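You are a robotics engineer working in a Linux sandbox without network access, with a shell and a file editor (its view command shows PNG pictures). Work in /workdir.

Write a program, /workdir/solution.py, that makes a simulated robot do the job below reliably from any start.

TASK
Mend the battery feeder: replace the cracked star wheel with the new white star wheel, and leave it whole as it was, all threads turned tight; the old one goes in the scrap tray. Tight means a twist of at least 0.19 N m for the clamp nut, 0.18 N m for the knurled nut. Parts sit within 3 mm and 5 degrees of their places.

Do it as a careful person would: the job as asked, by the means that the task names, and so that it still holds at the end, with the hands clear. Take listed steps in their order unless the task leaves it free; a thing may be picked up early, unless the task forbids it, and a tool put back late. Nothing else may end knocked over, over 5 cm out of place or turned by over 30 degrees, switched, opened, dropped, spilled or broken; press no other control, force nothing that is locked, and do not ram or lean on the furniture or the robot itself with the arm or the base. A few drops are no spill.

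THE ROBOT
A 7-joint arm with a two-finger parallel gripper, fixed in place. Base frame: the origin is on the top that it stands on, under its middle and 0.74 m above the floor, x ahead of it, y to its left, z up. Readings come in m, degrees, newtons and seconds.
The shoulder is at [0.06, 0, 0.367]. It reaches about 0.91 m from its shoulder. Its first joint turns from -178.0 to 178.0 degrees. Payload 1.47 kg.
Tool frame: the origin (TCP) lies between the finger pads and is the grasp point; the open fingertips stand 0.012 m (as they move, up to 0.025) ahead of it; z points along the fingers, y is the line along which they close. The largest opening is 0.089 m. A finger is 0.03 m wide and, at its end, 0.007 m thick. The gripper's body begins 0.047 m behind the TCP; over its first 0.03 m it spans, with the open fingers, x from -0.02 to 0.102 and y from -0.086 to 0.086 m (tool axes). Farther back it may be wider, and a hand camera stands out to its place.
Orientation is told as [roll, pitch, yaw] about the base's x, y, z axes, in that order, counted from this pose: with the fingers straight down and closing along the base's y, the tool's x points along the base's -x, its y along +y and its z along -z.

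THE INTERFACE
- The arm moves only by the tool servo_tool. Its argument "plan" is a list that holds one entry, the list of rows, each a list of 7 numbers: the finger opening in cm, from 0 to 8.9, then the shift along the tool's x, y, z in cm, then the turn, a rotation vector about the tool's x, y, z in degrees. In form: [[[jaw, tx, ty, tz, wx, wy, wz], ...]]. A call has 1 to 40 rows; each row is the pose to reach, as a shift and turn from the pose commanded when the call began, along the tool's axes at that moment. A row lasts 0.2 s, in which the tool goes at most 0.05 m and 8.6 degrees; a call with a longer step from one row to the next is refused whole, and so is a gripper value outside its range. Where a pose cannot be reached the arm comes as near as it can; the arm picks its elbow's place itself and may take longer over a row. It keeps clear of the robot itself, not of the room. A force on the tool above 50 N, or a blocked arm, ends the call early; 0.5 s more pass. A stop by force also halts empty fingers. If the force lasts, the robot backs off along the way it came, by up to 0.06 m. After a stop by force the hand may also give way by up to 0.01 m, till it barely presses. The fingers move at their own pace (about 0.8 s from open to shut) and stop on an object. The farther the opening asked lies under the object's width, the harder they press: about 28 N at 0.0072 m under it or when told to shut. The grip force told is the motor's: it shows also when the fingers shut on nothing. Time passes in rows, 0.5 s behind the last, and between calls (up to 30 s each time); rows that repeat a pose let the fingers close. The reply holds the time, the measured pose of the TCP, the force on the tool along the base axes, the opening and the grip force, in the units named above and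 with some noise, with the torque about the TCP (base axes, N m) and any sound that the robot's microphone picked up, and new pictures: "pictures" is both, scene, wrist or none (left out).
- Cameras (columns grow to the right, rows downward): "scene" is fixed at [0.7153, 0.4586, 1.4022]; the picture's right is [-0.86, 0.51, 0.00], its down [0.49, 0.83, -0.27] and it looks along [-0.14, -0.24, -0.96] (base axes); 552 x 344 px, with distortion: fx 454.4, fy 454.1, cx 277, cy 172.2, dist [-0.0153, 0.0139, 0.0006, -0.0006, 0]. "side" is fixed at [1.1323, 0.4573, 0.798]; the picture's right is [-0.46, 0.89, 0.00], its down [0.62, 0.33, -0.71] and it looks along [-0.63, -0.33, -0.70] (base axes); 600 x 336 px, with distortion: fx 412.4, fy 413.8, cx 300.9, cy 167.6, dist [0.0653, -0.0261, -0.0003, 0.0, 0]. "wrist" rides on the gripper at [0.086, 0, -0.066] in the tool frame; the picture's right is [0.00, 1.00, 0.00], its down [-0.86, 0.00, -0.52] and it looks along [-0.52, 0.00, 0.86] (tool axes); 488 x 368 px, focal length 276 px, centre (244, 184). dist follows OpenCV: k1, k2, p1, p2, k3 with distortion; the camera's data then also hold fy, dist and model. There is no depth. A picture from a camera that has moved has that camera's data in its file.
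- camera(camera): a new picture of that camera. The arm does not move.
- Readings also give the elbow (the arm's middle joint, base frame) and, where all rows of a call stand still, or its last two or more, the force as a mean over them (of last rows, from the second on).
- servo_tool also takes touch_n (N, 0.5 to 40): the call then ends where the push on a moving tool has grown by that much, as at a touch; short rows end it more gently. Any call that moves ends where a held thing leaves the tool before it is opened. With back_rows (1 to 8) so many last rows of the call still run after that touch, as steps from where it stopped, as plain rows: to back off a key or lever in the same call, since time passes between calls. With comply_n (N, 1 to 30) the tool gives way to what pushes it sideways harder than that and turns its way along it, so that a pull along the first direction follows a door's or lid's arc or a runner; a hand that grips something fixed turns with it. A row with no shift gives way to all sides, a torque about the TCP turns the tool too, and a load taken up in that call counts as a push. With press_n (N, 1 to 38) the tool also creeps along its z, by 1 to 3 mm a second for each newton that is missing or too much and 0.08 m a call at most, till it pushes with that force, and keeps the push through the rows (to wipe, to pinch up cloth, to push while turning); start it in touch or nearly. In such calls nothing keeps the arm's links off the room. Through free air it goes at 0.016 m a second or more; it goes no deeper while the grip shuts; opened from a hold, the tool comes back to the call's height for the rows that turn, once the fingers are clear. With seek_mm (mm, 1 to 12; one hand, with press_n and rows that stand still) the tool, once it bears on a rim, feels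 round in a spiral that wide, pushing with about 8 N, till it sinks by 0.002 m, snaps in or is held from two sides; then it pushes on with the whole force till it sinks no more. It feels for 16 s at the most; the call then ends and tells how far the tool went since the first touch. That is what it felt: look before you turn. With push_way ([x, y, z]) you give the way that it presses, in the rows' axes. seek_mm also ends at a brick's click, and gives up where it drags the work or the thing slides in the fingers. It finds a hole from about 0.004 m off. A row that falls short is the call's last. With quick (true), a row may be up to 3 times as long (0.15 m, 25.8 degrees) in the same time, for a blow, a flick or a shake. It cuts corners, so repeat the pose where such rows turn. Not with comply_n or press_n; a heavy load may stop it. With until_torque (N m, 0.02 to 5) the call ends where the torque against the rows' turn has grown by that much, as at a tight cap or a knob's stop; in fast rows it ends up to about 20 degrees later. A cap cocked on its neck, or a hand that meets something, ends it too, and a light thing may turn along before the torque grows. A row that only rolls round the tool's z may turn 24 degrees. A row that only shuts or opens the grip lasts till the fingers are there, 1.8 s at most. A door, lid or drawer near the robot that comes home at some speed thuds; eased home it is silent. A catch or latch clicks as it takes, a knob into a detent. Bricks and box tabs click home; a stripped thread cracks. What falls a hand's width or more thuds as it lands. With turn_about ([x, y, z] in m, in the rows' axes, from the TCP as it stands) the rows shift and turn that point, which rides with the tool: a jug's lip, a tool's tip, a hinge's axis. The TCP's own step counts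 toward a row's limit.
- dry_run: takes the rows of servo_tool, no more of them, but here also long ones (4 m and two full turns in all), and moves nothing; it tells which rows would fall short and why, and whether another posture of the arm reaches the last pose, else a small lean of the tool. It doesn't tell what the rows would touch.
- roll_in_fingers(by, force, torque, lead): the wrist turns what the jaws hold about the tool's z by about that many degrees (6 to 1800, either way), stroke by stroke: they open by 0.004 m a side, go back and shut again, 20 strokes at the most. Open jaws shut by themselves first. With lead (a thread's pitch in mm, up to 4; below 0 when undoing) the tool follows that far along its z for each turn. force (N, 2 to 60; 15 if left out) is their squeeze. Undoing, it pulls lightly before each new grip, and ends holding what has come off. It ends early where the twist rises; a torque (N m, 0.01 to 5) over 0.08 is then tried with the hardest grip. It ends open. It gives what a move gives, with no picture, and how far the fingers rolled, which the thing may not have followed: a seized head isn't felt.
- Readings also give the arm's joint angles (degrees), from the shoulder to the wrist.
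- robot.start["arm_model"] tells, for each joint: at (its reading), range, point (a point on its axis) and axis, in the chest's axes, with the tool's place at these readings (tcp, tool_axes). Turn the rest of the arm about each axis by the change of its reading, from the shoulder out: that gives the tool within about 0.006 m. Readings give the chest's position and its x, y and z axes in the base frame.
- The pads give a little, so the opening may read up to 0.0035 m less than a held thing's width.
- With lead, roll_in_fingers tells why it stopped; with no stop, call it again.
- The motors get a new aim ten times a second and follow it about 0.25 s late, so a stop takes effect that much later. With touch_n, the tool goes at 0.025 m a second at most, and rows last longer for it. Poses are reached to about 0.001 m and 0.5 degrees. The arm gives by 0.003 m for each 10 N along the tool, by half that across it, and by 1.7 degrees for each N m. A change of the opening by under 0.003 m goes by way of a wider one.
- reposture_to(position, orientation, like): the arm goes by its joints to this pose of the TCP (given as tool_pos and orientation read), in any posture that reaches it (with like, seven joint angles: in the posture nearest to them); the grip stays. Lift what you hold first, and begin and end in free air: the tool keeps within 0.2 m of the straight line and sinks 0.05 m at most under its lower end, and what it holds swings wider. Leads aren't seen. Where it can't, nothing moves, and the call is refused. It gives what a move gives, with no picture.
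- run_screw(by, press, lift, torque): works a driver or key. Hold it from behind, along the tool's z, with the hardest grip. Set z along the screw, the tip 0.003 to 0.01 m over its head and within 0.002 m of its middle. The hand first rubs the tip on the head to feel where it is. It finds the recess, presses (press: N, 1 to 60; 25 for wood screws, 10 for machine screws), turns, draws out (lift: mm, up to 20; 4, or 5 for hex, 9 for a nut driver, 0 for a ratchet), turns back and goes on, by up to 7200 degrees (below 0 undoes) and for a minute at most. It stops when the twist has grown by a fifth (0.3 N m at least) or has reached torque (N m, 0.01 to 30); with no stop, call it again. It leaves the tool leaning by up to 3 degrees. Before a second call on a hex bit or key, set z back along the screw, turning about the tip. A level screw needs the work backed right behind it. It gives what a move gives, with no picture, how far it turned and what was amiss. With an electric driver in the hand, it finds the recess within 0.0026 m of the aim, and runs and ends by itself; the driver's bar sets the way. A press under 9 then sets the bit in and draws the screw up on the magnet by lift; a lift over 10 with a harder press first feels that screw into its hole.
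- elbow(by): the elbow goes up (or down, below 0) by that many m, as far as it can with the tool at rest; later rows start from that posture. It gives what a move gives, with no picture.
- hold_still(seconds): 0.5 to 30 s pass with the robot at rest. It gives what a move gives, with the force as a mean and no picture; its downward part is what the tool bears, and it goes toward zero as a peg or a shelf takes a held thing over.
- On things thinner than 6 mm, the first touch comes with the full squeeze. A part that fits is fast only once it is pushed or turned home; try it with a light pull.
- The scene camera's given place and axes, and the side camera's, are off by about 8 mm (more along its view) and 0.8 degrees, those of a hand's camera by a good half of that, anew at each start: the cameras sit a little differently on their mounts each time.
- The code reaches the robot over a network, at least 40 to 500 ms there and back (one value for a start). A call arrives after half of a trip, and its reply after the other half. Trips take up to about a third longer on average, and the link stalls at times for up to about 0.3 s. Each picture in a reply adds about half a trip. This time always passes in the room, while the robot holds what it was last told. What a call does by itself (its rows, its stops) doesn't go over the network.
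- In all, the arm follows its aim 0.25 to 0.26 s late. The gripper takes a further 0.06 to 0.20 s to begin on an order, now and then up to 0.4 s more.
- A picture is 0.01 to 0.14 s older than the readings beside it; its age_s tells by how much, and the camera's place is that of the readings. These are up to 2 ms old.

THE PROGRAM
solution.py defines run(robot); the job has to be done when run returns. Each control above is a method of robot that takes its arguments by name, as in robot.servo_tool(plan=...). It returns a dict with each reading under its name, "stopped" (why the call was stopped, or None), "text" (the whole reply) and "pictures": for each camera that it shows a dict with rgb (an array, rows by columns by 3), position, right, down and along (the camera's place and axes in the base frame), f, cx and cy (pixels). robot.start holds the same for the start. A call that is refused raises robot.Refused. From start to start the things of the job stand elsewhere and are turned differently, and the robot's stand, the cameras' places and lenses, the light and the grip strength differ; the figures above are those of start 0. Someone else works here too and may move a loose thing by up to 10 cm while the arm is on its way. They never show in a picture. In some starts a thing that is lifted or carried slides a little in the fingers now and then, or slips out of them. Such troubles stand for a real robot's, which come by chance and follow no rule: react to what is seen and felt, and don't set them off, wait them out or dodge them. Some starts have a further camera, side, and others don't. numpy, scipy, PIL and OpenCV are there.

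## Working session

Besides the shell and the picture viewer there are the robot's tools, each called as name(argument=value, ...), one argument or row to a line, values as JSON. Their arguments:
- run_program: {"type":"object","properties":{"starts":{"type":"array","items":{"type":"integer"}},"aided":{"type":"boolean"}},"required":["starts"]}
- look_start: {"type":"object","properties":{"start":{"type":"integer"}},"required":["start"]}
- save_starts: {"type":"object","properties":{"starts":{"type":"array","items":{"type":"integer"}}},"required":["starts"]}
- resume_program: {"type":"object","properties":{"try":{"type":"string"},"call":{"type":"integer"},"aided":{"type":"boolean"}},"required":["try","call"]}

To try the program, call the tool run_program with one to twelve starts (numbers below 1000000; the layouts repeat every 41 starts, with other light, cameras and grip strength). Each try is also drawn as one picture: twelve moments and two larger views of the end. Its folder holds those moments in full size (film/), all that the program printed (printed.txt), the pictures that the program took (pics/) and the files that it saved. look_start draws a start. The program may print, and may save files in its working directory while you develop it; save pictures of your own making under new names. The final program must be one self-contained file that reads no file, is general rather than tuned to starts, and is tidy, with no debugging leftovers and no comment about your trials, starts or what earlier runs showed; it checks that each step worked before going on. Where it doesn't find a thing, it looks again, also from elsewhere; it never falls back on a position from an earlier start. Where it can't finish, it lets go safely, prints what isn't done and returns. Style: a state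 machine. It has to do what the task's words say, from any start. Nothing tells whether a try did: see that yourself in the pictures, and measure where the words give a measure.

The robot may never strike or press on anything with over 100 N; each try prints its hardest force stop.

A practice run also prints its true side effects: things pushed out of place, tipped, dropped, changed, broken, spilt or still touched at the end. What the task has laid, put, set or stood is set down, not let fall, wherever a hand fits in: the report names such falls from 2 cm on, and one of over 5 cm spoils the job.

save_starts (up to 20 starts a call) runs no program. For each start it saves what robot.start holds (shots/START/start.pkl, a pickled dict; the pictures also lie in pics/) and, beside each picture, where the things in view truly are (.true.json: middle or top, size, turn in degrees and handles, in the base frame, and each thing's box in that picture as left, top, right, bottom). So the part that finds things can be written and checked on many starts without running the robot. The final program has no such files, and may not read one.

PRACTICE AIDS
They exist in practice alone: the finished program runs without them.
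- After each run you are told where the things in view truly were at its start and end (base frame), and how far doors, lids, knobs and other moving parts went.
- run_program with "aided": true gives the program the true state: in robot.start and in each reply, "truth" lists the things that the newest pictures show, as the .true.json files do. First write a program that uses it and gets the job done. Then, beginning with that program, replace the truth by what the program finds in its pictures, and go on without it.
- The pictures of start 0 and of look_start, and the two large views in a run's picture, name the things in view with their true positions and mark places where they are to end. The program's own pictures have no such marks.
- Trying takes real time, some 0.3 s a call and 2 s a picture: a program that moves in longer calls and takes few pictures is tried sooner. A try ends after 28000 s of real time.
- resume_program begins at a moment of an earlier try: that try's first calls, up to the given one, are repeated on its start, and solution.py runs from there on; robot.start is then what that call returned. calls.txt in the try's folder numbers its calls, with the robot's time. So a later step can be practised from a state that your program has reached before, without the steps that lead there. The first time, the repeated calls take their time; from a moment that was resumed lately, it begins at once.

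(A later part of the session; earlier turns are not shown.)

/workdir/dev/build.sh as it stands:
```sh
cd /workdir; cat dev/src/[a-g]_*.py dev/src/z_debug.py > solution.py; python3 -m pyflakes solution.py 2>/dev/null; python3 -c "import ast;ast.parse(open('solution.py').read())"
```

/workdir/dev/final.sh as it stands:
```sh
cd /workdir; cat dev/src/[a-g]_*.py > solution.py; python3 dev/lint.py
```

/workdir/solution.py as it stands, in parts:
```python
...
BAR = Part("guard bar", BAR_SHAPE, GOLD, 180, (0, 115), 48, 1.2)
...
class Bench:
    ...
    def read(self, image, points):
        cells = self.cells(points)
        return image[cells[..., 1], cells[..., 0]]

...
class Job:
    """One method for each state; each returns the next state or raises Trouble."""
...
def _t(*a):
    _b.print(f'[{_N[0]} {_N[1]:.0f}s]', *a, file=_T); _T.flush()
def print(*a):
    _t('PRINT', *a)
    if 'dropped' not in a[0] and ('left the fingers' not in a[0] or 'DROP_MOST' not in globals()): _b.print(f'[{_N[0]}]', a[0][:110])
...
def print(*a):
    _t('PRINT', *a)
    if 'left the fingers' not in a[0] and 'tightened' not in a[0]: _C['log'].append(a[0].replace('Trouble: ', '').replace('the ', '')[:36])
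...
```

run_program(
  starts=[2,5,9,17,20,23,27,33,39,12],
  aided=true,
)

```text
start 2: the program ran to its end; ended at 1212 s after 634 calls; force stops 0; side effects: none; picture: runs/046_start2/film.png
truly, at the start (base frame, m): star wheel middle [0.242, 0.177, 0.011], turned -168.0 degrees; star wheel middle [0.55, 0.28, 0.069], turned 180.0 degrees; clamp disc middle [0.55, 0.28, 0.085], turned 180.0 degrees; guard bar middle [0.55, 0.28, 0.12], turned 180.0 degrees; knurled nut middle [0.652, 0.28, 0.134], turned 180.0 degrees; knurled nut middle [0.448, 0.28, 0.134], turned 180.0 degrees; cracked star wheel middle [0.55, 0.28, 0.031], turned 180.0 degrees; scrap tray top [0.84, 0.2, 0.004], turned 180.0 degrees; leaflet middle [0.437, -0.038, 0.133], turned 177.0 degrees
truly, at the end (base frame, m): star wheel middle [0.55, 0.28, 0.031], turned 180.0 degrees; star wheel middle [0.55, 0.28, 0.069], turned 180.0 degrees; clamp disc middle [0.55, 0.28, 0.085], turned 165.0 degrees; guard bar middle [0.551, 0.28, 0.12], turned 180.0 degrees; clamp nut middle [0.55, 0.28, 0.102], turned -62.0 degrees; knurled nut middle [0.652, 0.28, 0.134], turned 129.0 degrees; knurled nut middle [0.448, 0.28, 0.134], turned -10.0 degrees; cracked star wheel middle [0.842, 0.2, 0.015], turned 165.0 degrees; scrap tray top [0.84, 0.2, 0.004], turned 180.0 degrees; scrap tray middle [0.84, 0.2, 0.018], turned 180.0 degrees; leaflet middle [0.435, -0.048, 0.133], turned 179.0 degrees
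|crwOz102@230 l0 |whwIz58@271 l2 |whwOz58@292 l0 l4 right knurled nut is not where it wa l28 The feeder is mended and cracked sta

start 5: the program ran to its end; ended at 1403 s after 619 calls; force stops 0; side effects: none; picture: runs/046_start5/film.png
truly, at the start (base frame, m): star wheel middle [0.618, -0.546, 0.011], turned -12.0 degrees; star wheel middle [0.332, -0.446, 0.069], turned -45.0 degrees; clamp disc middle [0.332, -0.446, 0.085], turned -45.0 degrees; guard bar middle [0.332, -0.446, 0.12], turned -45.0 degrees; knurled nut middle [0.26, -0.373, 0.134], turned -45.0 degrees; knurled nut middle [0.404, -0.518, 0.134], turned -45.0 degrees; cracked star wheel middle [0.332, -0.446, 0.031], turned -45.0 degrees; scrap tray top [0.184, -0.184, 0.004], turned -45.0 degrees
truly, at the end (base frame, m): star wheel middle [0.333, -0.446, 0.031], turned -135.0 degrees; star wheel middle [0.332, -0.446, 0.069], turned -45.0 degrees; clamp disc middle [0.332, -0.446, 0.085], turned -45.0 degrees; guard bar middle [0.332, -0.446, 0.12], turned -45.0 degrees; knurled nut middle [0.26, -0.373, 0.134], turned -152.0 degrees; knurled nut middle [0.404, -0.518, 0.134], turned -158.0 degrees; cracked star wheel middle [0.19, -0.192, 0.015], turned -75.0 degrees; scrap tray top [0.184, -0.184, 0.004], turned -45.0 degrees; scrap tray middle [0.184, -0.184, 0.018], turned -45.0 degrees; leaflet middle [0.486, -0.161, 0.133], turned -41.0 degrees
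|whwIz110@250 l6 |whwOz60@270 l17 |blwIz58@350 l10 |blwOz69@371 l10 The feeder is mended and cracked sta

start 9: the program ran to its end; ended at 1212 s after 601 calls; force stops 0; side effects: none; picture: runs/046_start9/film.png
truly, at the start (base frame, m): star wheel middle [0.053, 0.387, 0.011], turned -15.0 degrees; star wheel middle [0.191, 0.587, 0.069], turned -135.0 degrees; clamp disc middle [0.191, 0.587, 0.085], turned -135.0 degrees; guard bar middle [0.191, 0.587, 0.12], turned -135.0 degrees; knurled nut middle [0.263, 0.659, 0.134], turned -135.0 degrees; knurled nut middle [0.119, 0.515, 0.134], turned -135.0 degrees; cracked star wheel middle [0.191, 0.587, 0.031], turned -135.0 degrees; scrap tray top [0.452, 0.736, 0.004], turned -135.0 degrees; leaflet middle [0.385, 0.298, 0.133], turned -146.0 degrees
truly, at the end (base frame, m): star wheel middle [0.191, 0.587, 0.031], turned -45.0 degrees; star wheel middle [0.191, 0.587, 0.069], turned -44.0 degrees; clamp disc middle [0.19, 0.587, 0.085], turned -135.0 degrees; guard bar middle [0.191, 0.587, 0.12], turned -135.0 degrees; clamp nut middle [0.191, 0.587, 0.102], turned -75.0 degrees; knurled nut middle [0.263, 0.659, 0.134], turned -179.0 degrees; knurled nut middle [0.119, 0.515, 0.134], turned 130.0 degrees; cracked star wheel middle [0.448, 0.727, 0.015], turned -150.0 degrees; scrap tray top [0.452, 0.736, 0.004], turned -135.0 degrees; leaflet middle [0.385, 0.298, 0.133], turned -146.0 degrees; scrap tray middle [0.452, 0.736, 0.018], turned -135.0 degrees
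|blwOz58@188 l12 |crwOz94@249 l3 |whwIz116@293 l4 |whwOz58@314 l5 |blwIz110@397 l0 The feeder is mended and cracked sta

start 17: the program ran to its end; ended at 1277 s after 632 calls; force stops 0; side effects: none; picture: runs/046_start17/film.png
truly, at the start (base frame, m): star wheel middle [0.08, 0.376, 0.011], turned -126.0 degrees; star wheel middle [0.261, 0.516, 0.069], turned -135.0 degrees; clamp disc middle [0.261, 0.516, 0.085], turned -135.0 degrees; guard bar middle [0.261, 0.516, 0.12], turned -135.0 degrees; knurled nut middle [0.334, 0.588, 0.134], turned -135.0 degrees; knurled nut middle [0.189, 0.444, 0.134], turned -135.0 degrees; cracked star wheel middle [0.261, 0.516, 0.031], turned -135.0 degrees; scrap tray top [0.523, 0.665, 0.004], turned -135.0 degrees; leaflet middle [0.415, 0.247, 0.133], turned -147.0 degrees
truly, at the end (base frame, m): star wheel middle [0.262, 0.516, 0.031], turned -135.0 degrees; star wheel middle [0.262, 0.517, 0.069], turned -134.0 degrees; clamp disc middle [0.262, 0.516, 0.085], turned -142.0 degrees; guard bar middle [0.261, 0.516, 0.12], turned -135.0 degrees; clamp nut middle [0.261, 0.516, 0.102], turned -45.0 degrees; knurled nut middle [0.334, 0.588, 0.134], turned 144.0 degrees; knurled nut middle [0.189, 0.444, 0.134], turned 56.0 degrees; cracked star wheel middle [0.525, 0.666, 0.015], turned -150.0 degrees; scrap tray top [0.523, 0.665, 0.004], turned -135.0 degrees; leaflet middle [0.415, 0.247, 0.133], turned -147.0 degrees; scrap tray middle [0.523, 0.665, 0.018], turned -135.0 degrees
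|crwOz106@227 l3 |whwIz58@272 l3 |whwOz58@293 l5 |blwIz58@376 l8 |blwOz61@396 l0 The feeder is mended and cracked sta

start 20: the program ran to its end; ended at 1140 s after 598 calls; force stops 0; side effects: none; picture: runs/046_start20/film.png
truly, at the start (base frame, m): star wheel middle [0.213, 0.062, 0.011], turned -14.0 degrees; star wheel middle [0.45, 0.13, 0.069], turned 180.0 degrees; clamp disc middle [0.45, 0.13, 0.085], turned 180.0 degrees; guard bar middle [0.45, 0.13, 0.12], turned 180.0 degrees; knurled nut middle [0.552, 0.13, 0.134], turned 180.0 degrees; knurled nut middle [0.348, 0.13, 0.134], turned 180.0 degrees; cracked star wheel middle [0.45, 0.13, 0.031], turned 180.0 degrees; scrap tray top [0.74, 0.05, 0.004], turned 180.0 degrees
truly, at the end (base frame, m): star wheel middle [0.45, 0.13, 0.031], turned 0.0 degrees; star wheel middle [0.45, 0.13, 0.069], turned -180.0 degrees; clamp disc middle [0.451, 0.13, 0.085], turned -176.0 degrees; guard bar middle [0.449, 0.129, 0.12], turned 180.0 degrees; knurled nut middle [0.552, 0.13, 0.134], turned 119.0 degrees; knurled nut middle [0.348, 0.13, 0.134], turned 46.0 degrees; cracked star wheel middle [0.741, 0.05, 0.015], turned -165.0 degrees; scrap tray top [0.74, 0.05, 0.004], turned 180.0 degrees; scrap tray middle [0.74, 0.05, 0.018], turned 180.0 degrees; leaflet middle [0.45, -0.216, 0.133], turned -178.0 degrees
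l1 |crwOz58@242 l5 |blwIz92@331 l12 |blwOz63@350 l10 The feeder is mended and cracked sta

start 23: the program ran to its end; ended at 1100 s after 592 calls; force stops 0; side effects: none; picture: runs/046_start23/film.png
truly, at the start (base frame, m): star wheel middle [0.026, 0.36, 0.011], turned -90.0 degrees; star wheel middle [0.226, 0.481, 0.069], turned -135.0 degrees; clamp disc middle [0.226, 0.481, 0.085], turned -135.0 degrees; guard bar middle [0.226, 0.481, 0.12], turned -135.0 degrees; clamp nut middle [0.226, 0.481, 0.102], turned -135.0 degrees; knurled nut middle [0.298, 0.553, 0.134], turned -135.0 degrees; knurled nut middle [0.154, 0.409, 0.134], turned -135.0 degrees; cracked star wheel middle [0.226, 0.481, 0.031], turned -135.0 degrees; scrap tray top [0.488, 0.63, 0.004], turned -135.0 degrees
truly, at the end (base frame, m): star wheel middle [0.226, 0.481, 0.031], turned -135.0 degrees; star wheel middle [0.226, 0.481, 0.069], turned -45.0 degrees; clamp disc middle [0.226, 0.482, 0.085], turned -154.0 degrees; guard bar middle [0.227, 0.481, 0.12], turned -135.0 degrees; knurled nut middle [0.298, 0.553, 0.134], turned 90.0 degrees; knurled nut middle [0.154, 0.409, 0.134], turned 140.0 degrees; cracked star wheel middle [0.488, 0.63, 0.015], turned -152.0 degrees; scrap tray top [0.488, 0.63, 0.004], turned -135.0 degrees; scrap tray middle [0.488, 0.63, 0.018], turned -135.0 degrees; leaflet middle [0.37, 0.271, 0.133], turned -139.0 degrees
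|blwOz58@189 l10 |blwIz75@316 l9 l2 The feeder is mended and cracked sta

start 27: the program ran to its end; ended at 1331 s after 630 calls; force stops 0; side effects: none; picture: runs/046_start27/film.png
truly, at the start (base frame, m): star wheel middle [0.162, 0.299, 0.011], turned -109.0 degrees; star wheel middle [0.297, 0.481, 0.069], turned -135.0 degrees; clamp disc middle [0.297, 0.481, 0.085], turned -135.0 degrees; guard bar middle [0.297, 0.481, 0.12], turned -135.0 degrees; knurled nut middle [0.369, 0.553, 0.134], turned -135.0 degrees; knurled nut middle [0.225, 0.409, 0.134], turned -135.0 degrees; cracked star wheel middle [0.297, 0.481, 0.031], turned -135.0 degrees; scrap tray top [0.558, 0.63, 0.004], turned -135.0 degrees
truly, at the end (base frame, m): star wheel middle [0.297, 0.481, 0.031], turned -134.0 degrees; star wheel middle [0.297, 0.481, 0.069], turned 135.0 degrees; clamp disc middle [0.297, 0.481, 0.085], turned -150.0 degrees; guard bar middle [0.297, 0.481, 0.12], turned -135.0 degrees; knurled nut middle [0.369, 0.553, 0.134], turned 48.0 degrees; knurled nut middle [0.225, 0.409, 0.134], turned 136.0 degrees; cracked star wheel middle [0.561, 0.629, 0.015], turned -119.0 degrees; scrap tray top [0.56, 0.631, 0.004], turned -135.0 degrees; scrap tray middle [0.56, 0.631, 0.018], turned -135.0 degrees; leaflet middle [0.563, 0.266, 0.133], turned -147.0 degrees
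|blwOz94@188 l11 |crwOz98@249 l21 |whwIz110@292 l0 |blwIz110@333 l11 l0 fingers did not get blue star wheel. l0 DRAG l1 The feeder is mended and cracked sta

start 33: the program ran to its end; ended at 1316 s after 665 calls; force stops 0; side effects: none; picture: runs/046_start33/film.png
truly, at the start (base frame, m): star wheel middle [0.249, 0.27, 0.011], turned -52.0 degrees; star wheel middle [0.261, 0.516, 0.069], turned -135.0 degrees; clamp disc middle [0.261, 0.516, 0.085], turned -135.0 degrees; guard bar middle [0.261, 0.516, 0.12], turned -135.0 degrees; knurled nut middle [0.334, 0.588, 0.134], turned -135.0 degrees; knurled nut middle [0.189, 0.444, 0.134], turned -135.0 degrees; cracked star wheel middle [0.261, 0.516, 0.031], turned -135.0 degrees; scrap tray top [0.523, 0.665, 0.004], turned -135.0 degrees
truly, at the end (base frame, m): star wheel middle [0.262, 0.516, 0.031], turned -45.0 degrees; star wheel middle [0.261, 0.517, 0.069], turned -45.0 degrees; clamp disc middle [0.262, 0.517, 0.085], turned -134.0 degrees; guard bar middle [0.262, 0.517, 0.12], turned -135.0 degrees; clamp nut middle [0.261, 0.516, 0.102], turned -15.0 degrees; knurled nut middle [0.334, 0.588, 0.134], turned 164.0 degrees; knurled nut middle [0.189, 0.444, 0.134], turned 117.0 degrees; cracked star wheel middle [0.525, 0.666, 0.015], turned -135.0 degrees; scrap tray top [0.523, 0.665, 0.004], turned -135.0 degrees; scrap tray middle [0.523, 0.665, 0.018], turned -135.0 degrees; leaflet middle [0.48, 0.202, 0.133], turned -137.0 degrees
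|blwOz58@187 l9 |crwOz112@247 l6 l6 |whwIz58@311 l12 |blwIz116@397 l13 l0 The feeder is mended and cracked sta

start 39: the program ran to its end; ended at 1213 s after 634 calls; force stops 0; side effects: none; picture: runs/046_start39/film.png
truly, at the start (base frame, m): star wheel middle [0.639, -0.562, 0.011], turned -11.0 degrees; star wheel middle [0.332, -0.445, 0.069], turned -45.0 degrees; clamp disc middle [0.332, -0.445, 0.085], turned -45.0 degrees; guard bar middle [0.332, -0.445, 0.12], turned -45.0 degrees; knurled nut middle [0.26, -0.373, 0.134], turned -45.0 degrees; knurled nut middle [0.404, -0.518, 0.134], turned -45.0 degrees; cracked star wheel middle [0.332, -0.445, 0.031], turned -45.0 degrees; scrap tray top [0.184, -0.184, 0.004], turned -45.0 degrees
truly, at the end (base frame, m): star wheel middle [0.333, -0.445, 0.031], turned -135.0 degrees; star wheel middle [0.333, -0.446, 0.069], turned -45.0 degrees; clamp disc middle [0.333, -0.446, 0.085], turned -45.0 degrees; guard bar middle [0.332, -0.446, 0.12], turned -45.0 degrees; knurled nut middle [0.26, -0.373, 0.134], turned 177.0 degrees; knurled nut middle [0.404, -0.518, 0.134], turned -169.0 degrees; cracked star wheel middle [0.19, -0.191, 0.015], turned -75.0 degrees; scrap tray top [0.184, -0.184, 0.004], turned -45.0 degrees; scrap tray middle [0.184, -0.184, 0.018], turned -45.0 degrees; leaflet middle [0.556, -0.15, 0.133], turned -37.0 degrees
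|blwOz58@191 l13 |whwIz100@274 l7 |whwOz65@295 l6 |blwIz116@380 l24 The feeder is mended and cracked sta

start 12: the program ran to its end; ended at 724 s after 368 calls; force stops 0; side effects: none; picture: runs/046_start12/film.png
truly, at the start (base frame, m): star wheel middle [0.307, 0.362, 0.011], turned 135.0 degrees; star wheel middle [0.55, 0.28, 0.069], turned 180.0 degrees; clamp disc middle [0.55, 0.28, 0.085], turned 180.0 degrees; guard bar middle [0.55, 0.28, 0.12], turned 180.0 degrees; knurled nut middle [0.652, 0.28, 0.134], turned 180.0 degrees; knurled nut middle [0.448, 0.28, 0.134], turned 180.0 degrees; cracked star wheel middle [0.55, 0.28, 0.031], turned 180.0 degrees; scrap tray top [0.84, 0.2, 0.004], turned 180.0 degrees; leaflet middle [0.406, 0.027, 0.133], turned -165.0 degrees
truly, at the end (base frame, m): star wheel middle [0.307, 0.362, 0.011], turned 135.0 degrees; spacer ring middle [0.214, 0.262, 0.008], turned -150.0 degrees; star wheel middle [0.354, 0.223, 0.011], turned -177.0 degrees; clamp disc middle [0.386, 0.44, 0.005], turned -151.0 degrees; guard bar middle [0.55, 0.421, 0.005], turned 180.0 degrees; clamp nut middle [0.683, 0.151, 0.011], turned -2.0 degrees; knurled nut middle [0.71, 0.215, 0.01], turned -141.0 degrees; knurled nut middle [0.215, 0.196, 0.01], turned -96.0 degrees; cracked star wheel middle [0.509, 0.258, 0.077], turned -177.0 degrees; scrap tray top [0.84, 0.2, 0.004], turned 180.0 degrees; leaflet middle [0.406, 0.027, 0.133], turned -165.0 degrees
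|blwOz58@190 l0 |crwOz128@236 cracked star wheel is not to be seen cracked star wheel is not to be seen Not done: cracked star wheel is not
```

```bash
cd /workdir; sh dev/final.sh | grep -v swing_o; cp solution.py dev/final_047.py; cp -r dev/src dev/src_047; grep -nE "open\(|pickle|truth|_t\(|start [0-9]|trial" solution.py; tail -5 solution.py; python3 -c "
for n in range(2050,2062): print(n, n%41, end='; ')"
```

```text
2089 lines
1799:            self.swing_open(self.STROKE, z + np.clip(7 * MM - rise, 0, 0.9 * lead * stroke))
1802:    def swing_open(self, wrist, z):
2003:            self.swing_open(-self.STROKE, max(z, lowest))
2017:            self.swing_open(-30, (part.seat @ part.grip(0))[2, 3] + 0.5 * MM)
        return State.DONE


def run(robot):
    Job(robot).run()
2050 0; 2051 1; 2052 2; 2053 3; 2054 4; 2055 5; 2056 6; 2057 7; 2058 8; 2059 9; 2060 10; 2061 11; 
```

run_program(
  starts=[2051,2053,2056,2057,2060,2064,2066,2069,2072,2076,2079,2085],
)

```text
start 2051: the program ran to its end; ended at 1082 s after 504 calls; force stops 0; side effects: none; picture: runs/047_start2051/film.png
truly, at the start (base frame, m): star wheel middle [0.369, 0.071, 0.011], turned 177.0 degrees; star wheel middle [0.55, 0.23, 0.069], turned 180.0 degrees; clamp disc middle [0.55, 0.23, 0.085], turned 180.0 degrees; guard bar middle [0.55, 0.23, 0.12], turned 180.0 degrees; knurled nut middle [0.652, 0.23, 0.134], turned 180.0 degrees; knurled nut middle [0.448, 0.23, 0.134], turned 180.0 degrees; cracked star wheel middle [0.55, 0.23, 0.031], turned 180.0 degrees; scrap tray top [0.84, 0.15, 0.004], turned 180.0 degrees
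truly, at the end (base frame, m): star wheel middle [0.55, 0.23, 0.031], turned 180.0 degrees; star wheel middle [0.55, 0.23, 0.069], turned 180.0 degrees; clamp disc middle [0.55, 0.231, 0.085], turned 165.0 degrees; guard bar middle [0.551, 0.23, 0.12], turned -180.0 degrees; knurled nut middle [0.652, 0.23, 0.134], turned 98.0 degrees; knurled nut middle [0.448, 0.23, 0.134], turned 82.0 degrees; cracked star wheel middle [0.842, 0.15, 0.015], turned 165.0 degrees; scrap tray top [0.84, 0.15, 0.004], turned 180.0 degrees; scrap tray middle [0.84, 0.15, 0.018], turned 180.0 degrees; leaflet middle [0.656, -0.123, 0.133], turned -178.0 degrees
The clamp nut is tightened to 0.33 N m.
The left knurled nut is tightened to 0.30 N m.
The right knurled nut is tightened to 0.31 N m.
The feeder is mended and the cracked star wheel is in the scrap tray.

start 2053: the program ran to its end; ended at 1064 s after 490 calls; force stops 0; side effects: none; picture: runs/047_start2053/film.png
truly, at the start (base frame, m): star wheel middle [0.246, -0.054, 0.011], turned -72.0 degrees; star wheel middle [0.516, -0.191, 0.069], turned 135.0 degrees; clamp disc middle [0.516, -0.191, 0.085], turned 135.0 degrees; guard bar middle [0.516, -0.191, 0.12], turned 135.0 degrees; clamp nut middle [0.516, -0.191, 0.102], turned 135.0 degrees; knurled nut middle [0.588, -0.263, 0.134], turned 135.0 degrees; knurled nut middle [0.444, -0.119, 0.134], turned 135.0 degrees; cracked star wheel middle [0.516, -0.191, 0.031], turned 135.0 degrees; scrap tray top [0.665, -0.453, 0.004], turned 135.0 degrees; leaflet middle [0.308, -0.45, 0.133], turned 131.0 degrees
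truly, at the end (base frame, m): star wheel middle [0.516, -0.191, 0.031], turned -45.0 degrees; star wheel middle [0.517, -0.191, 0.069], turned 135.0 degrees; clamp disc middle [0.516, -0.192, 0.085], turned 136.0 degrees; guard bar middle [0.517, -0.191, 0.12], turned 135.0 degrees; knurled nut middle [0.588, -0.263, 0.134], turned 51.0 degrees; knurled nut middle [0.444, -0.119, 0.134], turned 65.0 degrees; cracked star wheel middle [0.666, -0.453, 0.015], turned 120.0 degrees; scrap tray top [0.665, -0.453, 0.004], turned 135.0 degrees; scrap tray middle [0.665, -0.453, 0.018], turned 135.0 degrees; leaflet middle [0.308, -0.45, 0.133], turned 131.0 degrees
The clamp nut is tightened to 0.29 N m.
The left knurled nut is tightened to 0.34 N m.
The right knurled nut is tightened to 0.32 N m.
The feeder is mended and the cracked star wheel is in the scrap tray.

start 2056: the program ran to its end; ended at 988 s after 500 calls; force stops 0; side effects: none; picture: runs/047_start2056/film.png
truly, at the start (base frame, m): star wheel middle [0.025, 0.398, 0.011], turned -116.0 degrees; star wheel middle [0.191, 0.587, 0.069], turned -135.0 degrees; clamp disc middle [0.191, 0.587, 0.085], turned -135.0 degrees; guard bar middle [0.191, 0.587, 0.12], turned -135.0 degrees; knurled nut middle [0.263, 0.659, 0.134], turned -135.0 degrees; knurled nut middle [0.119, 0.515, 0.134], turned -135.0 degrees; cracked star wheel middle [0.191, 0.587, 0.031], turned -135.0 degrees; scrap tray top [0.453, 0.735, 0.004], turned -135.0 degrees; leaflet middle [0.381, 0.268, 0.133], turned -144.0 degrees
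truly, at the end (base frame, m): star wheel middle [0.191, 0.587, 0.031], turned -135.0 degrees; star wheel middle [0.191, 0.587, 0.069], turned -135.0 degrees; clamp disc middle [0.191, 0.587, 0.085], turned -150.0 degrees; guard bar middle [0.192, 0.587, 0.12], turned -135.0 degrees; knurled nut middle [0.263, 0.659, 0.134], turned 176.0 degrees; knurled nut middle [0.119, 0.515, 0.134], turned 113.0 degrees; cracked star wheel middle [0.45, 0.727, 0.015], turned 120.0 degrees; scrap tray top [0.453, 0.735, 0.004], turned -135.0 degrees; scrap tray middle [0.453, 0.735, 0.018], turned -135.0 degrees; leaflet middle [0.381, 0.268, 0.133], turned -144.0 degrees
The clamp nut is tightened to 0.29 N m.
The left knurled nut is tightened to 0.34 N m.
The right knurled nut is tightened to 0.35 N m.
The feeder is mended and the cracked star wheel is in the scrap tray.

start 2057: the program ran to its end; ended at 271 s after 130 calls; force stops 0; side effects: none; picture: runs/047_start2057/film.png
truly, at the start (base frame, m): star wheel middle [0.376, 0.077, 0.011], turned -128.0 degrees; star wheel middle [0.55, 0.23, 0.069], turned 180.0 degrees; clamp disc middle [0.55, 0.23, 0.085], turned 180.0 degrees; guard bar middle [0.55, 0.23, 0.12], turned 180.0 degrees; knurled nut middle [0.652, 0.23, 0.134], turned 180.0 degrees; knurled nut middle [0.448, 0.23, 0.134], turned 180.0 degrees; cracked star wheel middle [0.55, 0.23, 0.031], turned 180.0 degrees; scrap tray top [0.84, 0.15, 0.004], turned 180.0 degrees
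truly, at the end (base frame, m): star wheel middle [0.376, 0.077, 0.011], turned -128.0 degrees; star wheel middle [0.55, 0.23, 0.069], turned 180.0 degrees; clamp disc middle [0.55, 0.23, 0.085], turned 180.0 degrees; guard bar middle [0.55, 0.231, 0.12], turned -180.0 degrees; knurled nut middle [0.718, 0.012, 0.01], turned -54.0 degrees; knurled nut middle [0.466, 0.011, 0.01], turned -58.0 degrees; cracked star wheel middle [0.55, 0.23, 0.031], turned 180.0 degrees; scrap tray top [0.84, 0.15, 0.004], turned 180.0 degrees; scrap tray middle [0.84, 0.15, 0.018], turned 180.0 degrees; leaflet middle [0.556, -0.147, 0.133], turned 179.0 degrees
Trouble: the hand has no room to set the guard bar down.
Trouble: the hand has no room to set the guard bar down.
Trouble: the hand has no room to set the guard bar down.
Trouble: the hand has no room to set the guard bar down.
Trouble: the hand has no room to set the guard bar down.
Trouble: the hand has no room to set the guard bar down.
Trouble: the hand has no room to set the guard bar down.
Trouble: the hand has no room to set the guard bar down.
Trouble: the hand has no room to set the guard bar down.
Trouble: the hand has no room to set the guard bar down.
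Trouble: the hand has no room to set the guard bar down.
Trouble: the hand has no room to set the guard bar down.
Trouble: the hand has no room to set the guard bar down.
Trouble: the hand has no room to set the guard bar down.
Trouble: the hand has no room to set the guard bar down.
Trouble: the hand has no room to set the guard bar down.
Not done: the cracked star wheel is not in the scrap tray; the white star wheel is not in place; the guard bar is not in place; the left knurled nut is not in place; the right knurled nut is not in place.

start 2060: the program ran to its end; ended at 936 s after 500 calls; force stops 0; side effects: none; picture: runs/047_start2060/film.png
truly, at the start (base frame, m): star wheel middle [0.28, 0.201, 0.011], turned -152.0 degrees; star wheel middle [0.5, 0.13, 0.069], turned 180.0 degrees; clamp disc middle [0.5, 0.13, 0.085], turned 180.0 degrees; guard bar middle [0.5, 0.13, 0.12], turned 180.0 degrees; knurled nut middle [0.602, 0.13, 0.134], turned 180.0 degrees; knurled nut middle [0.398, 0.13, 0.134], turned 180.0 degrees; cracked star wheel middle [0.5, 0.13, 0.031], turned 180.0 degrees; scrap tray top [0.79, 0.05, 0.004], turned 180.0 degrees
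truly, at the end (base frame, m): star wheel middle [0.5, 0.13, 0.031], turned 180.0 degrees; star wheel middle [0.5, 0.13, 0.069], turned 180.0 degrees; clamp disc middle [0.501, 0.13, 0.085], turned -180.0 degrees; guard bar middle [0.501, 0.13, 0.12], turned -180.0 degrees; knurled nut middle [0.602, 0.13, 0.134], turned 66.0 degrees; knurled nut middle [0.398, 0.13, 0.134], turned 92.0 degrees; cracked star wheel middle [0.793, 0.051, 0.015], turned 165.0 degrees; scrap tray top [0.79, 0.05, 0.004], turned 180.0 degrees; scrap tray middle [0.79, 0.05, 0.018], turned 180.0 degrees; leaflet middle [0.387, -0.166, 0.133], turned -170.0 degrees
The clamp nut is tightened to 0.33 N m.
The left knurled nut is tightened to 0.33 N m.
The right knurled nut is tightened to 0.34 N m.
The feeder is mended and the cracked star wheel is in the scrap tray.

start 2064: the program ran to its end; ended at 1010 s after 509 calls; force stops 0; side effects: none; picture: runs/047_start2064/film.png
truly, at the start (base frame, m): star wheel middle [0.324, 0.355, 0.011], turned 91.0 degrees; star wheel middle [0.55, 0.28, 0.069], turned 180.0 degrees; clamp disc middle [0.55, 0.28, 0.085], turned 180.0 degrees; guard bar middle [0.55, 0.28, 0.12], turned 180.0 degrees; clamp nut middle [0.55, 0.28, 0.102], turned 180.0 degrees; knurled nut middle [0.652, 0.28, 0.134], turned -180.0 degrees; knurled nut middle [0.448, 0.28, 0.134], turned 180.0 degrees; cracked star wheel middle [0.55, 0.28, 0.031], turned 180.0 degrees; scrap tray top [0.84, 0.2, 0.004], turned -180.0 degrees; leaflet middle [0.484, -0.014, 0.133], turned -163.0 degrees
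truly, at the end (base frame, m): star wheel middle [0.55, 0.28, 0.031], turned 90.0 degrees; star wheel middle [0.55, 0.28, 0.069], turned 180.0 degrees; clamp disc middle [0.55, 0.28, 0.085], turned 179.0 degrees; guard bar middle [0.55, 0.28, 0.12], turned -180.0 degrees; clamp nut middle [0.55, 0.28, 0.102], turned -55.0 degrees; knurled nut middle [0.652, 0.28, 0.134], turned 53.0 degrees; knurled nut middle [0.448, 0.28, 0.134], turned 98.0 degrees; cracked star wheel middle [0.842, 0.199, 0.015], turned 75.0 degrees; scrap tray top [0.84, 0.2, 0.004], turned -180.0 degrees; leaflet middle [0.484, -0.014, 0.133], turned -163.0 degrees; scrap tray middle [0.84, 0.2, 0.018], turned -180.0 degrees
The clamp nut is tightened to 0.35 N m.
The left knurled nut is tightened to 0.38 N m.
The right knurled nut is tightened to 0.34 N m.
The feeder is mended and the cracked star wheel is in the scrap tray.

start 2066: the program ran to its end; ended at 965 s after 520 calls; force stops 0; side effects: none; picture: runs/047_start2066/film.png
truly, at the start (base frame, m): star wheel middle [0.012, 0.455, 0.011], turned 25.0 degrees; star wheel middle [0.226, 0.552, 0.069], turned -135.0 degrees; clamp disc middle [0.226, 0.552, 0.085], turned -135.0 degrees; guard bar middle [0.226, 0.552, 0.12], turned -135.0 degrees; knurled nut middle [0.298, 0.624, 0.134], turned -135.0 degrees; knurled nut middle [0.154, 0.479, 0.134], turned -135.0 degrees; cracked star wheel middle [0.226, 0.552, 0.031], turned -135.0 degrees; scrap tray top [0.488, 0.7, 0.004], turned -135.0 degrees
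truly, at the end (base frame, m): star wheel middle [0.226, 0.551, 0.031], turned 45.0 degrees; star wheel middle [0.226, 0.552, 0.069], turned -135.0 degrees; clamp disc middle [0.226, 0.552, 0.085], turned -150.0 degrees; guard bar middle [0.226, 0.552, 0.12], turned -135.0 degrees; knurled nut middle [0.298, 0.624, 0.134], turned 157.0 degrees; knurled nut middle [0.154, 0.479, 0.134], turned 115.0 degrees; cracked star wheel middle [0.486, 0.695, 0.015], turned 120.0 degrees; scrap tray top [0.488, 0.7, 0.004], turned -135.0 degrees; scrap tray middle [0.488, 0.7, 0.018], turned -135.0 degrees; leaflet middle [0.452, 0.241, 0.133], turned -136.0 degrees
Trouble: the white star wheel has left the fingers.
The clamp nut is tightened to 0.30 N m.
The left knurled nut is tightened to 0.34 N m.
The right knurled nut is tightened to 0.36 N m.
The feeder is mended and the cracked star wheel is in the scrap tray.

start 2069: the program ran to its end; ended at 1157 s after 537 calls; force stops 0; side effects: none; picture: runs/047_start2069/film.png
truly, at the start (base frame, m): star wheel middle [0.255, 0.275, 0.011], turned 34.0 degrees; star wheel middle [0.45, 0.28, 0.069], turned 180.0 degrees; clamp disc middle [0.45, 0.28, 0.085], turned 180.0 degrees; guard bar middle [0.45, 0.28, 0.12], turned 180.0 degrees; knurled nut middle [0.552, 0.28, 0.134], turned 180.0 degrees; knurled nut middle [0.348, 0.28, 0.134], turned 180.0 degrees; cracked star wheel middle [0.45, 0.28, 0.031], turned 180.0 degrees; scrap tray top [0.74, 0.2, 0.004], turned 180.0 degrees; leaflet middle [0.422, -0.062, 0.133], turned -177.0 degrees
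truly, at the end (base frame, m): star wheel middle [0.45, 0.28, 0.031], turned 0.0 degrees; star wheel middle [0.45, 0.28, 0.069], turned 179.0 degrees; clamp disc middle [0.45, 0.281, 0.085], turned 162.0 degrees; guard bar middle [0.449, 0.28, 0.12], turned 180.0 degrees; knurled nut middle [0.552, 0.28, 0.134], turned 104.0 degrees; knurled nut middle [0.348, 0.28, 0.134], turned 109.0 degrees; cracked star wheel middle [0.74, 0.199, 0.015], turned 165.0 degrees; scrap tray top [0.74, 0.2, 0.004], turned 180.0 degrees; scrap tray middle [0.74, 0.2, 0.018], turned 180.0 degrees; leaflet middle [0.422, -0.062, 0.133], turned -177.0 degrees
The clamp nut is tightened to 0.31 N m.
Trouble: the arm was stopped: stopped in row 6: the force on the tool changed by as much as was asked; the commanded pose now lies on the row's line, as far along as the tool got.
The left knurled nut is tightened to 0.36 N m.
The right knurled nut is tightened to 0.34 N m.
The feeder is mended and the cracked star wheel is in the scrap tray.

start 2072: the program ran to its end; ended at 1043 s after 520 calls; force stops 0; side effects: none; picture: runs/047_start2072/film.png
truly, at the start (base frame, m): star wheel middle [0.297, 0.324, 0.011], turned -113.0 degrees; star wheel middle [0.55, 0.28, 0.069], turned 180.0 degrees; clamp disc middle [0.55, 0.28, 0.085], turned 180.0 degrees; guard bar middle [0.55, 0.28, 0.12], turned 180.0 degrees; knurled nut middle [0.652, 0.28, 0.134], turned 180.0 degrees; knurled nut middle [0.448, 0.28, 0.134], turned 180.0 degrees; cracked star wheel middle [0.55, 0.28, 0.031], turned 180.0 degrees; scrap tray top [0.84, 0.2, 0.004], turned 180.0 degrees
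truly, at the end (base frame, m): star wheel middle [0.55, 0.28, 0.031], turned 180.0 degrees; star wheel middle [0.55, 0.28, 0.069], turned 180.0 degrees; clamp disc middle [0.55, 0.281, 0.085], turned 161.0 degrees; guard bar middle [0.55, 0.279, 0.12], turned 180.0 degrees; clamp nut middle [0.55, 0.28, 0.102], turned -120.0 degrees; knurled nut middle [0.652, 0.28, 0.134], turned 114.0 degrees; knurled nut middle [0.448, 0.28, 0.134], turned 48.0 degrees; cracked star wheel middle [0.841, 0.2, 0.015], turned 75.0 degrees; scrap tray top [0.84, 0.2, 0.004], turned 180.0 degrees; leaflet middle [0.565, -0.079, 0.133], turned 179.0 degrees; scrap tray middle [0.84, 0.2, 0.018], turned 180.0 degrees
Trouble: the fingers did not get the clamp disc.
The clamp nut is tightened to 0.29 N m.
The left knurled nut is tightened to 0.30 N m.
The right knurled nut is tightened to 0.35 N m.
The feeder is mended and the cracked star wheel is in the scrap tray.

start 2076: the program ran to its end; ended at 960 s after 509 calls; force stops 0; side effects: none; picture: runs/047_start2076/film.png
truly, at the start (base frame, m): star wheel middle [0.254, -0.09, 0.011], turned 160.0 degrees; star wheel middle [0.552, -0.156, 0.069], turned 135.0 degrees; clamp disc middle [0.552, -0.156, 0.085], turned 135.0 degrees; guard bar middle [0.552, -0.156, 0.12], turned 135.0 degrees; knurled nut middle [0.624, -0.228, 0.134], turned 135.0 degrees; knurled nut middle [0.479, -0.083, 0.134], turned 135.0 degrees; cracked star wheel middle [0.552, -0.156, 0.031], turned 135.0 degrees; scrap tray top [0.7, -0.417, 0.004], turned 135.0 degrees
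truly, at the end (base frame, m): star wheel middle [0.552, -0.156, 0.031], turned -135.0 degrees; star wheel middle [0.551, -0.156, 0.069], turned 135.0 degrees; clamp disc middle [0.552, -0.156, 0.085], turned 121.0 degrees; guard bar middle [0.552, -0.156, 0.12], turned 135.0 degrees; knurled nut middle [0.624, -0.228, 0.134], turned 69.0 degrees; knurled nut middle [0.479, -0.083, 0.134], turned 70.0 degrees; cracked star wheel middle [0.703, -0.42, 0.015], turned 120.0 degrees; scrap tray top [0.7, -0.417, 0.004], turned 135.0 degrees; scrap tray middle [0.7, -0.417, 0.018], turned 135.0 degrees; leaflet middle [0.326, -0.459, 0.133], turned 137.0 degrees
The clamp nut is tightened to 0.34 N m.
The left knurled nut is tightened to 0.39 N m.
The right knurled nut is tightened to 0.35 N m.
The feeder is mended and the cracked star wheel is in the scrap tray.

start 2079: the program ran to its end; ended at 1014 s after 517 calls; force stops 0; side effects: none; picture: runs/047_start2079/film.png
truly, at the start (base frame, m): star wheel middle [0.049, 0.355, 0.011], turned -114.0 degrees; star wheel middle [0.191, 0.587, 0.069], turned -135.0 degrees; clamp disc middle [0.191, 0.587, 0.085], turned -135.0 degrees; guard bar middle [0.191, 0.587, 0.12], turned -135.0 degrees; knurled nut middle [0.263, 0.659, 0.134], turned -135.0 degrees; knurled nut middle [0.119, 0.515, 0.134], turned -135.0 degrees; cracked star wheel middle [0.191, 0.587, 0.031], turned -135.0 degrees; scrap tray top [0.452, 0.736, 0.004], turned -135.0 degrees; leaflet middle [0.409, 0.298, 0.133], turned -145.0 degrees
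truly, at the end (base frame, m): star wheel middle [0.191, 0.587, 0.031], turned -135.0 degrees; star wheel middle [0.191, 0.587, 0.069], turned -135.0 degrees; clamp disc middle [0.19, 0.587, 0.085], turned -151.0 degrees; guard bar middle [0.191, 0.587, 0.12], turned -135.0 degrees; clamp nut middle [0.191, 0.587, 0.102], turned -29.0 degrees; knurled nut middle [0.263, 0.659, 0.134], turned 157.0 degrees; knurled nut middle [0.119, 0.515, 0.134], turned 95.0 degrees; cracked star wheel middle [0.449, 0.728, 0.015], turned 118.0 degrees; scrap tray top [0.452, 0.736, 0.004], turned -135.0 degrees; leaflet middle [0.409, 0.298, 0.133], turned -145.0 degrees; scrap tray middle [0.452, 0.736, 0.018], turned -135.0 degrees
Trouble: the guard bar has left the fingers.
The clamp nut is tightened to 0.30 N m.
The left knurled nut is tightened to 0.38 N m.
The right knurled nut is tightened to 0.34 N m.
The feeder is mended and the cracked star wheel is in the scrap tray.

start 2085: the program ran to its end; ended at 958 s after 504 calls; force stops 0; side effects: none; picture: runs/047_start2085/film.png
truly, at the start (base frame, m): star wheel middle [0.174, 0.26, 0.011], turned -111.0 degrees; star wheel middle [0.155, 0.481, 0.069], turned -135.0 degrees; clamp disc middle [0.155, 0.481, 0.085], turned -135.0 degrees; guard bar middle [0.155, 0.481, 0.12], turned -135.0 degrees; knurled nut middle [0.227, 0.553, 0.134], turned -135.0 degrees; knurled nut middle [0.083, 0.409, 0.134], turned -135.0 degrees; cracked star wheel middle [0.155, 0.481, 0.031], turned -135.0 degrees; scrap tray top [0.417, 0.629, 0.004], turned -135.0 degrees; leaflet middle [0.368, 0.174, 0.133], turned -136.0 degrees
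truly, at the end (base frame, m): star wheel middle [0.155, 0.481, 0.031], turned -135.0 degrees; star wheel middle [0.156, 0.481, 0.069], turned -135.0 degrees; clamp disc middle [0.156, 0.481, 0.085], turned -151.0 degrees; guard bar middle [0.156, 0.481, 0.12], turned -135.0 degrees; knurled nut middle [0.227, 0.553, 0.134], turned 155.0 degrees; knurled nut middle [0.083, 0.409, 0.134], turned 130.0 degrees; cracked star wheel middle [0.419, 0.63, 0.015], turned -150.0 degrees; scrap tray top [0.417, 0.629, 0.004], turned -135.0 degrees; scrap tray middle [0.417, 0.629, 0.018], turned -135.0 degrees; leaflet middle [0.368, 0.174, 0.133], turned -136.0 degrees
The clamp nut is tightened to 0.33 N m.
The left knurled nut is tightened to 0.35 N m.
The right knurled nut is tightened to 0.32 N m.
The feeder is mended and the cracked star wheel is in the scrap tray.
```

```bash
cd /workdir; ls runs/047_start2057 runs/047_start2057/pics; tail -50 runs/047_start2057/calls.txt | cut -c1-220
```

```text
runs/047_start2057:
calls.txt
film
film.png
pics
printed.txt
solution.py

runs/047_start2057/pics:
000_scene.json
000_scene.png
000_side.json
000_side.png
000_wrist.json
000_wrist.png
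002_wrist.json
002_wrist.png
005_wrist.json
005_wrist.png
007_wrist.json
007_wrist.png
010_wrist.json
010_wrist.png
013_wrist.json
013_wrist.png
016_wrist.json
016_wrist.png
018_wrist.json
018_wrist.png
021_wrist.json
021_wrist.png
026_wrist.json
026_wrist.png
072_wrist.json
072_wrist.png
078_wrist.json
078_wrist.png
082_wrist.json
082_wrist.png
123_wrist.json
123_wrist.png
129_wrist.json
129_wrist.png
132_wrist.json
132_wrist.png
81 186.8 s servo_tool
82 187.6 s servo_tool
83 191.9 s servo_tool
84 195.7 s servo_tool
85 197.1 s servo_tool
86 197.9 s servo_tool
87 201.9 s servo_tool
88 205.6 s servo_tool
89 207.2 s servo_tool
90 208.4 s servo_tool
91 209.8 s elbow
92 210.8 s servo_tool
93 214.6 s servo_tool
94 216.6 s reposture_to
95 217.6 s servo_tool
96 218.6 s servo_tool
97 219.6 s servo_tool
98 223.2 s servo_tool
99 224.4 s servo_tool
100 225.8 s servo_tool
101 226.7 s servo_tool
102 228.0 s servo_tool
103 231.0 s reposture_to
104 232.4 s servo_tool
105 233.6 s servo_tool
106 235.4 s servo_tool
107 236.4 s servo_tool
108 237.4 s servo_tool
109 238.4 s servo_tool
110 240.1 s servo_tool
111 241.9 s servo_tool
112 243.1 s servo_tool
113 244.3 s servo_tool
114 245.5 s servo_tool
115 246.8 s servo_tool
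116 248.0 s servo_tool
117 249.0 s servo_tool
118 250.3 s servo_tool
119 251.3 s servo_tool
120 252.8 s servo_tool
121 254.0 s servo_tool
122 255.2 s servo_tool
123 256.2 s servo_tool
124 257.5 s servo_tool
125 258.5 s servo_tool
126 259.7 s servo_tool
127 264.8 s servo_tool
128 266.0 s servo_tool
129 269.4 s servo_tool
130 270.6 s servo_tool
```

View /workdir/runs/047_start2057/film.png

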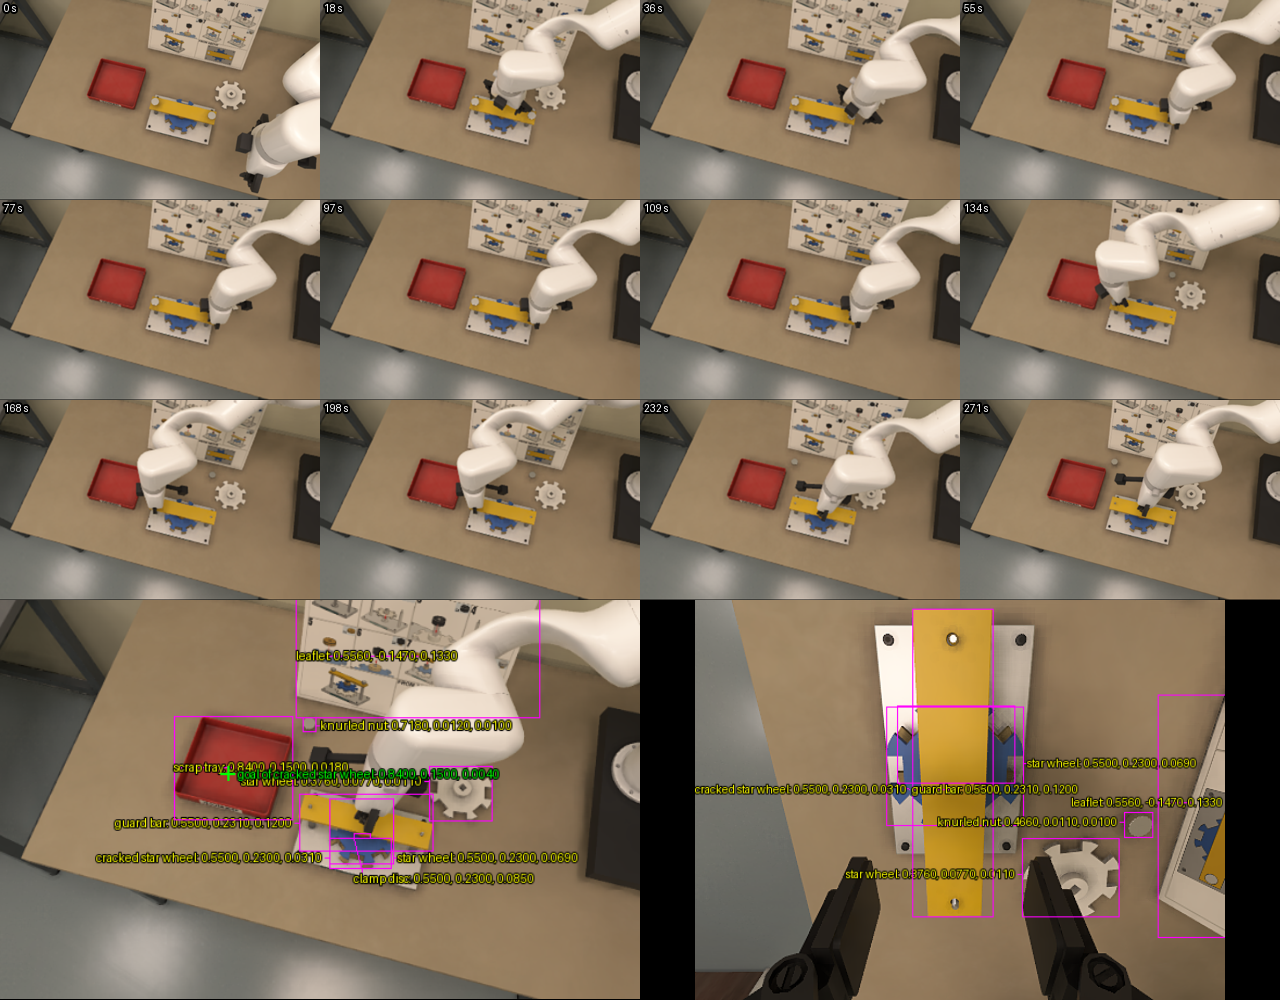

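```bash
cd /workdir; sh dev/build.sh; cat >> solution.py <<'EOF'
def _nt(self, trouble):
    _t('PRINT', trouble); _b.print(trouble); raise SystemError('stop')
Job.note_trouble = _nt
_r3 = run
def run(robot):
    try: _r3(robot)
    except SystemError: pass
_ch3 = Job.choose
def _c3(self):
    if BAR not in self.bench.fitted: raise SystemError('stop')
    return _ch3(self)
Job.choose = _c3
EOF
python3 -c "import ast;ast.parse(open('solution.py').read());print('ok')"
```

```text
ok
```

run_program(
  starts=[2057],
)

```text
start 2057: the program ran to its end; ended at 256 s after 118 calls; force stops 0; side effects: none; picture: runs/048_start2057/film.png
truly, at the start (base frame, m): star wheel middle [0.376, 0.077, 0.011], turned -128.0 degrees; star wheel middle [0.55, 0.23, 0.069], turned 180.0 degrees; clamp disc middle [0.55, 0.23, 0.085], turned 180.0 degrees; guard bar middle [0.55, 0.23, 0.12], turned 180.0 degrees; knurled nut middle [0.652, 0.23, 0.134], turned 180.0 degrees; knurled nut middle [0.448, 0.23, 0.134], turned 180.0 degrees; cracked star wheel middle [0.55, 0.23, 0.031], turned 180.0 degrees; scrap tray top [0.84, 0.15, 0.004], turned 180.0 degrees
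truly, at the end (base frame, m): star wheel middle [0.376, 0.077, 0.011], turned -128.0 degrees; star wheel middle [0.55, 0.23, 0.069], turned 180.0 degrees; clamp disc middle [0.55, 0.23, 0.085], turned 180.0 degrees; guard bar middle [0.594, 0.091, 0.005], turned -180.0 degrees; clamp nut middle [0.55, 0.23, 0.102], turned 180.0 degrees; knurled nut middle [0.719, 0.012, 0.01], turned -54.0 degrees; knurled nut middle [0.466, 0.012, 0.01], turned -57.0 degrees; cracked star wheel middle [0.55, 0.23, 0.031], turned 180.0 degrees; scrap tray top [0.84, 0.15, 0.004], turned 180.0 degrees; leaflet middle [0.556, -0.147, 0.133], turned 179.0 degrees; scrap tray middle [0.84, 0.15, 0.018], turned 180.0 degrees
```

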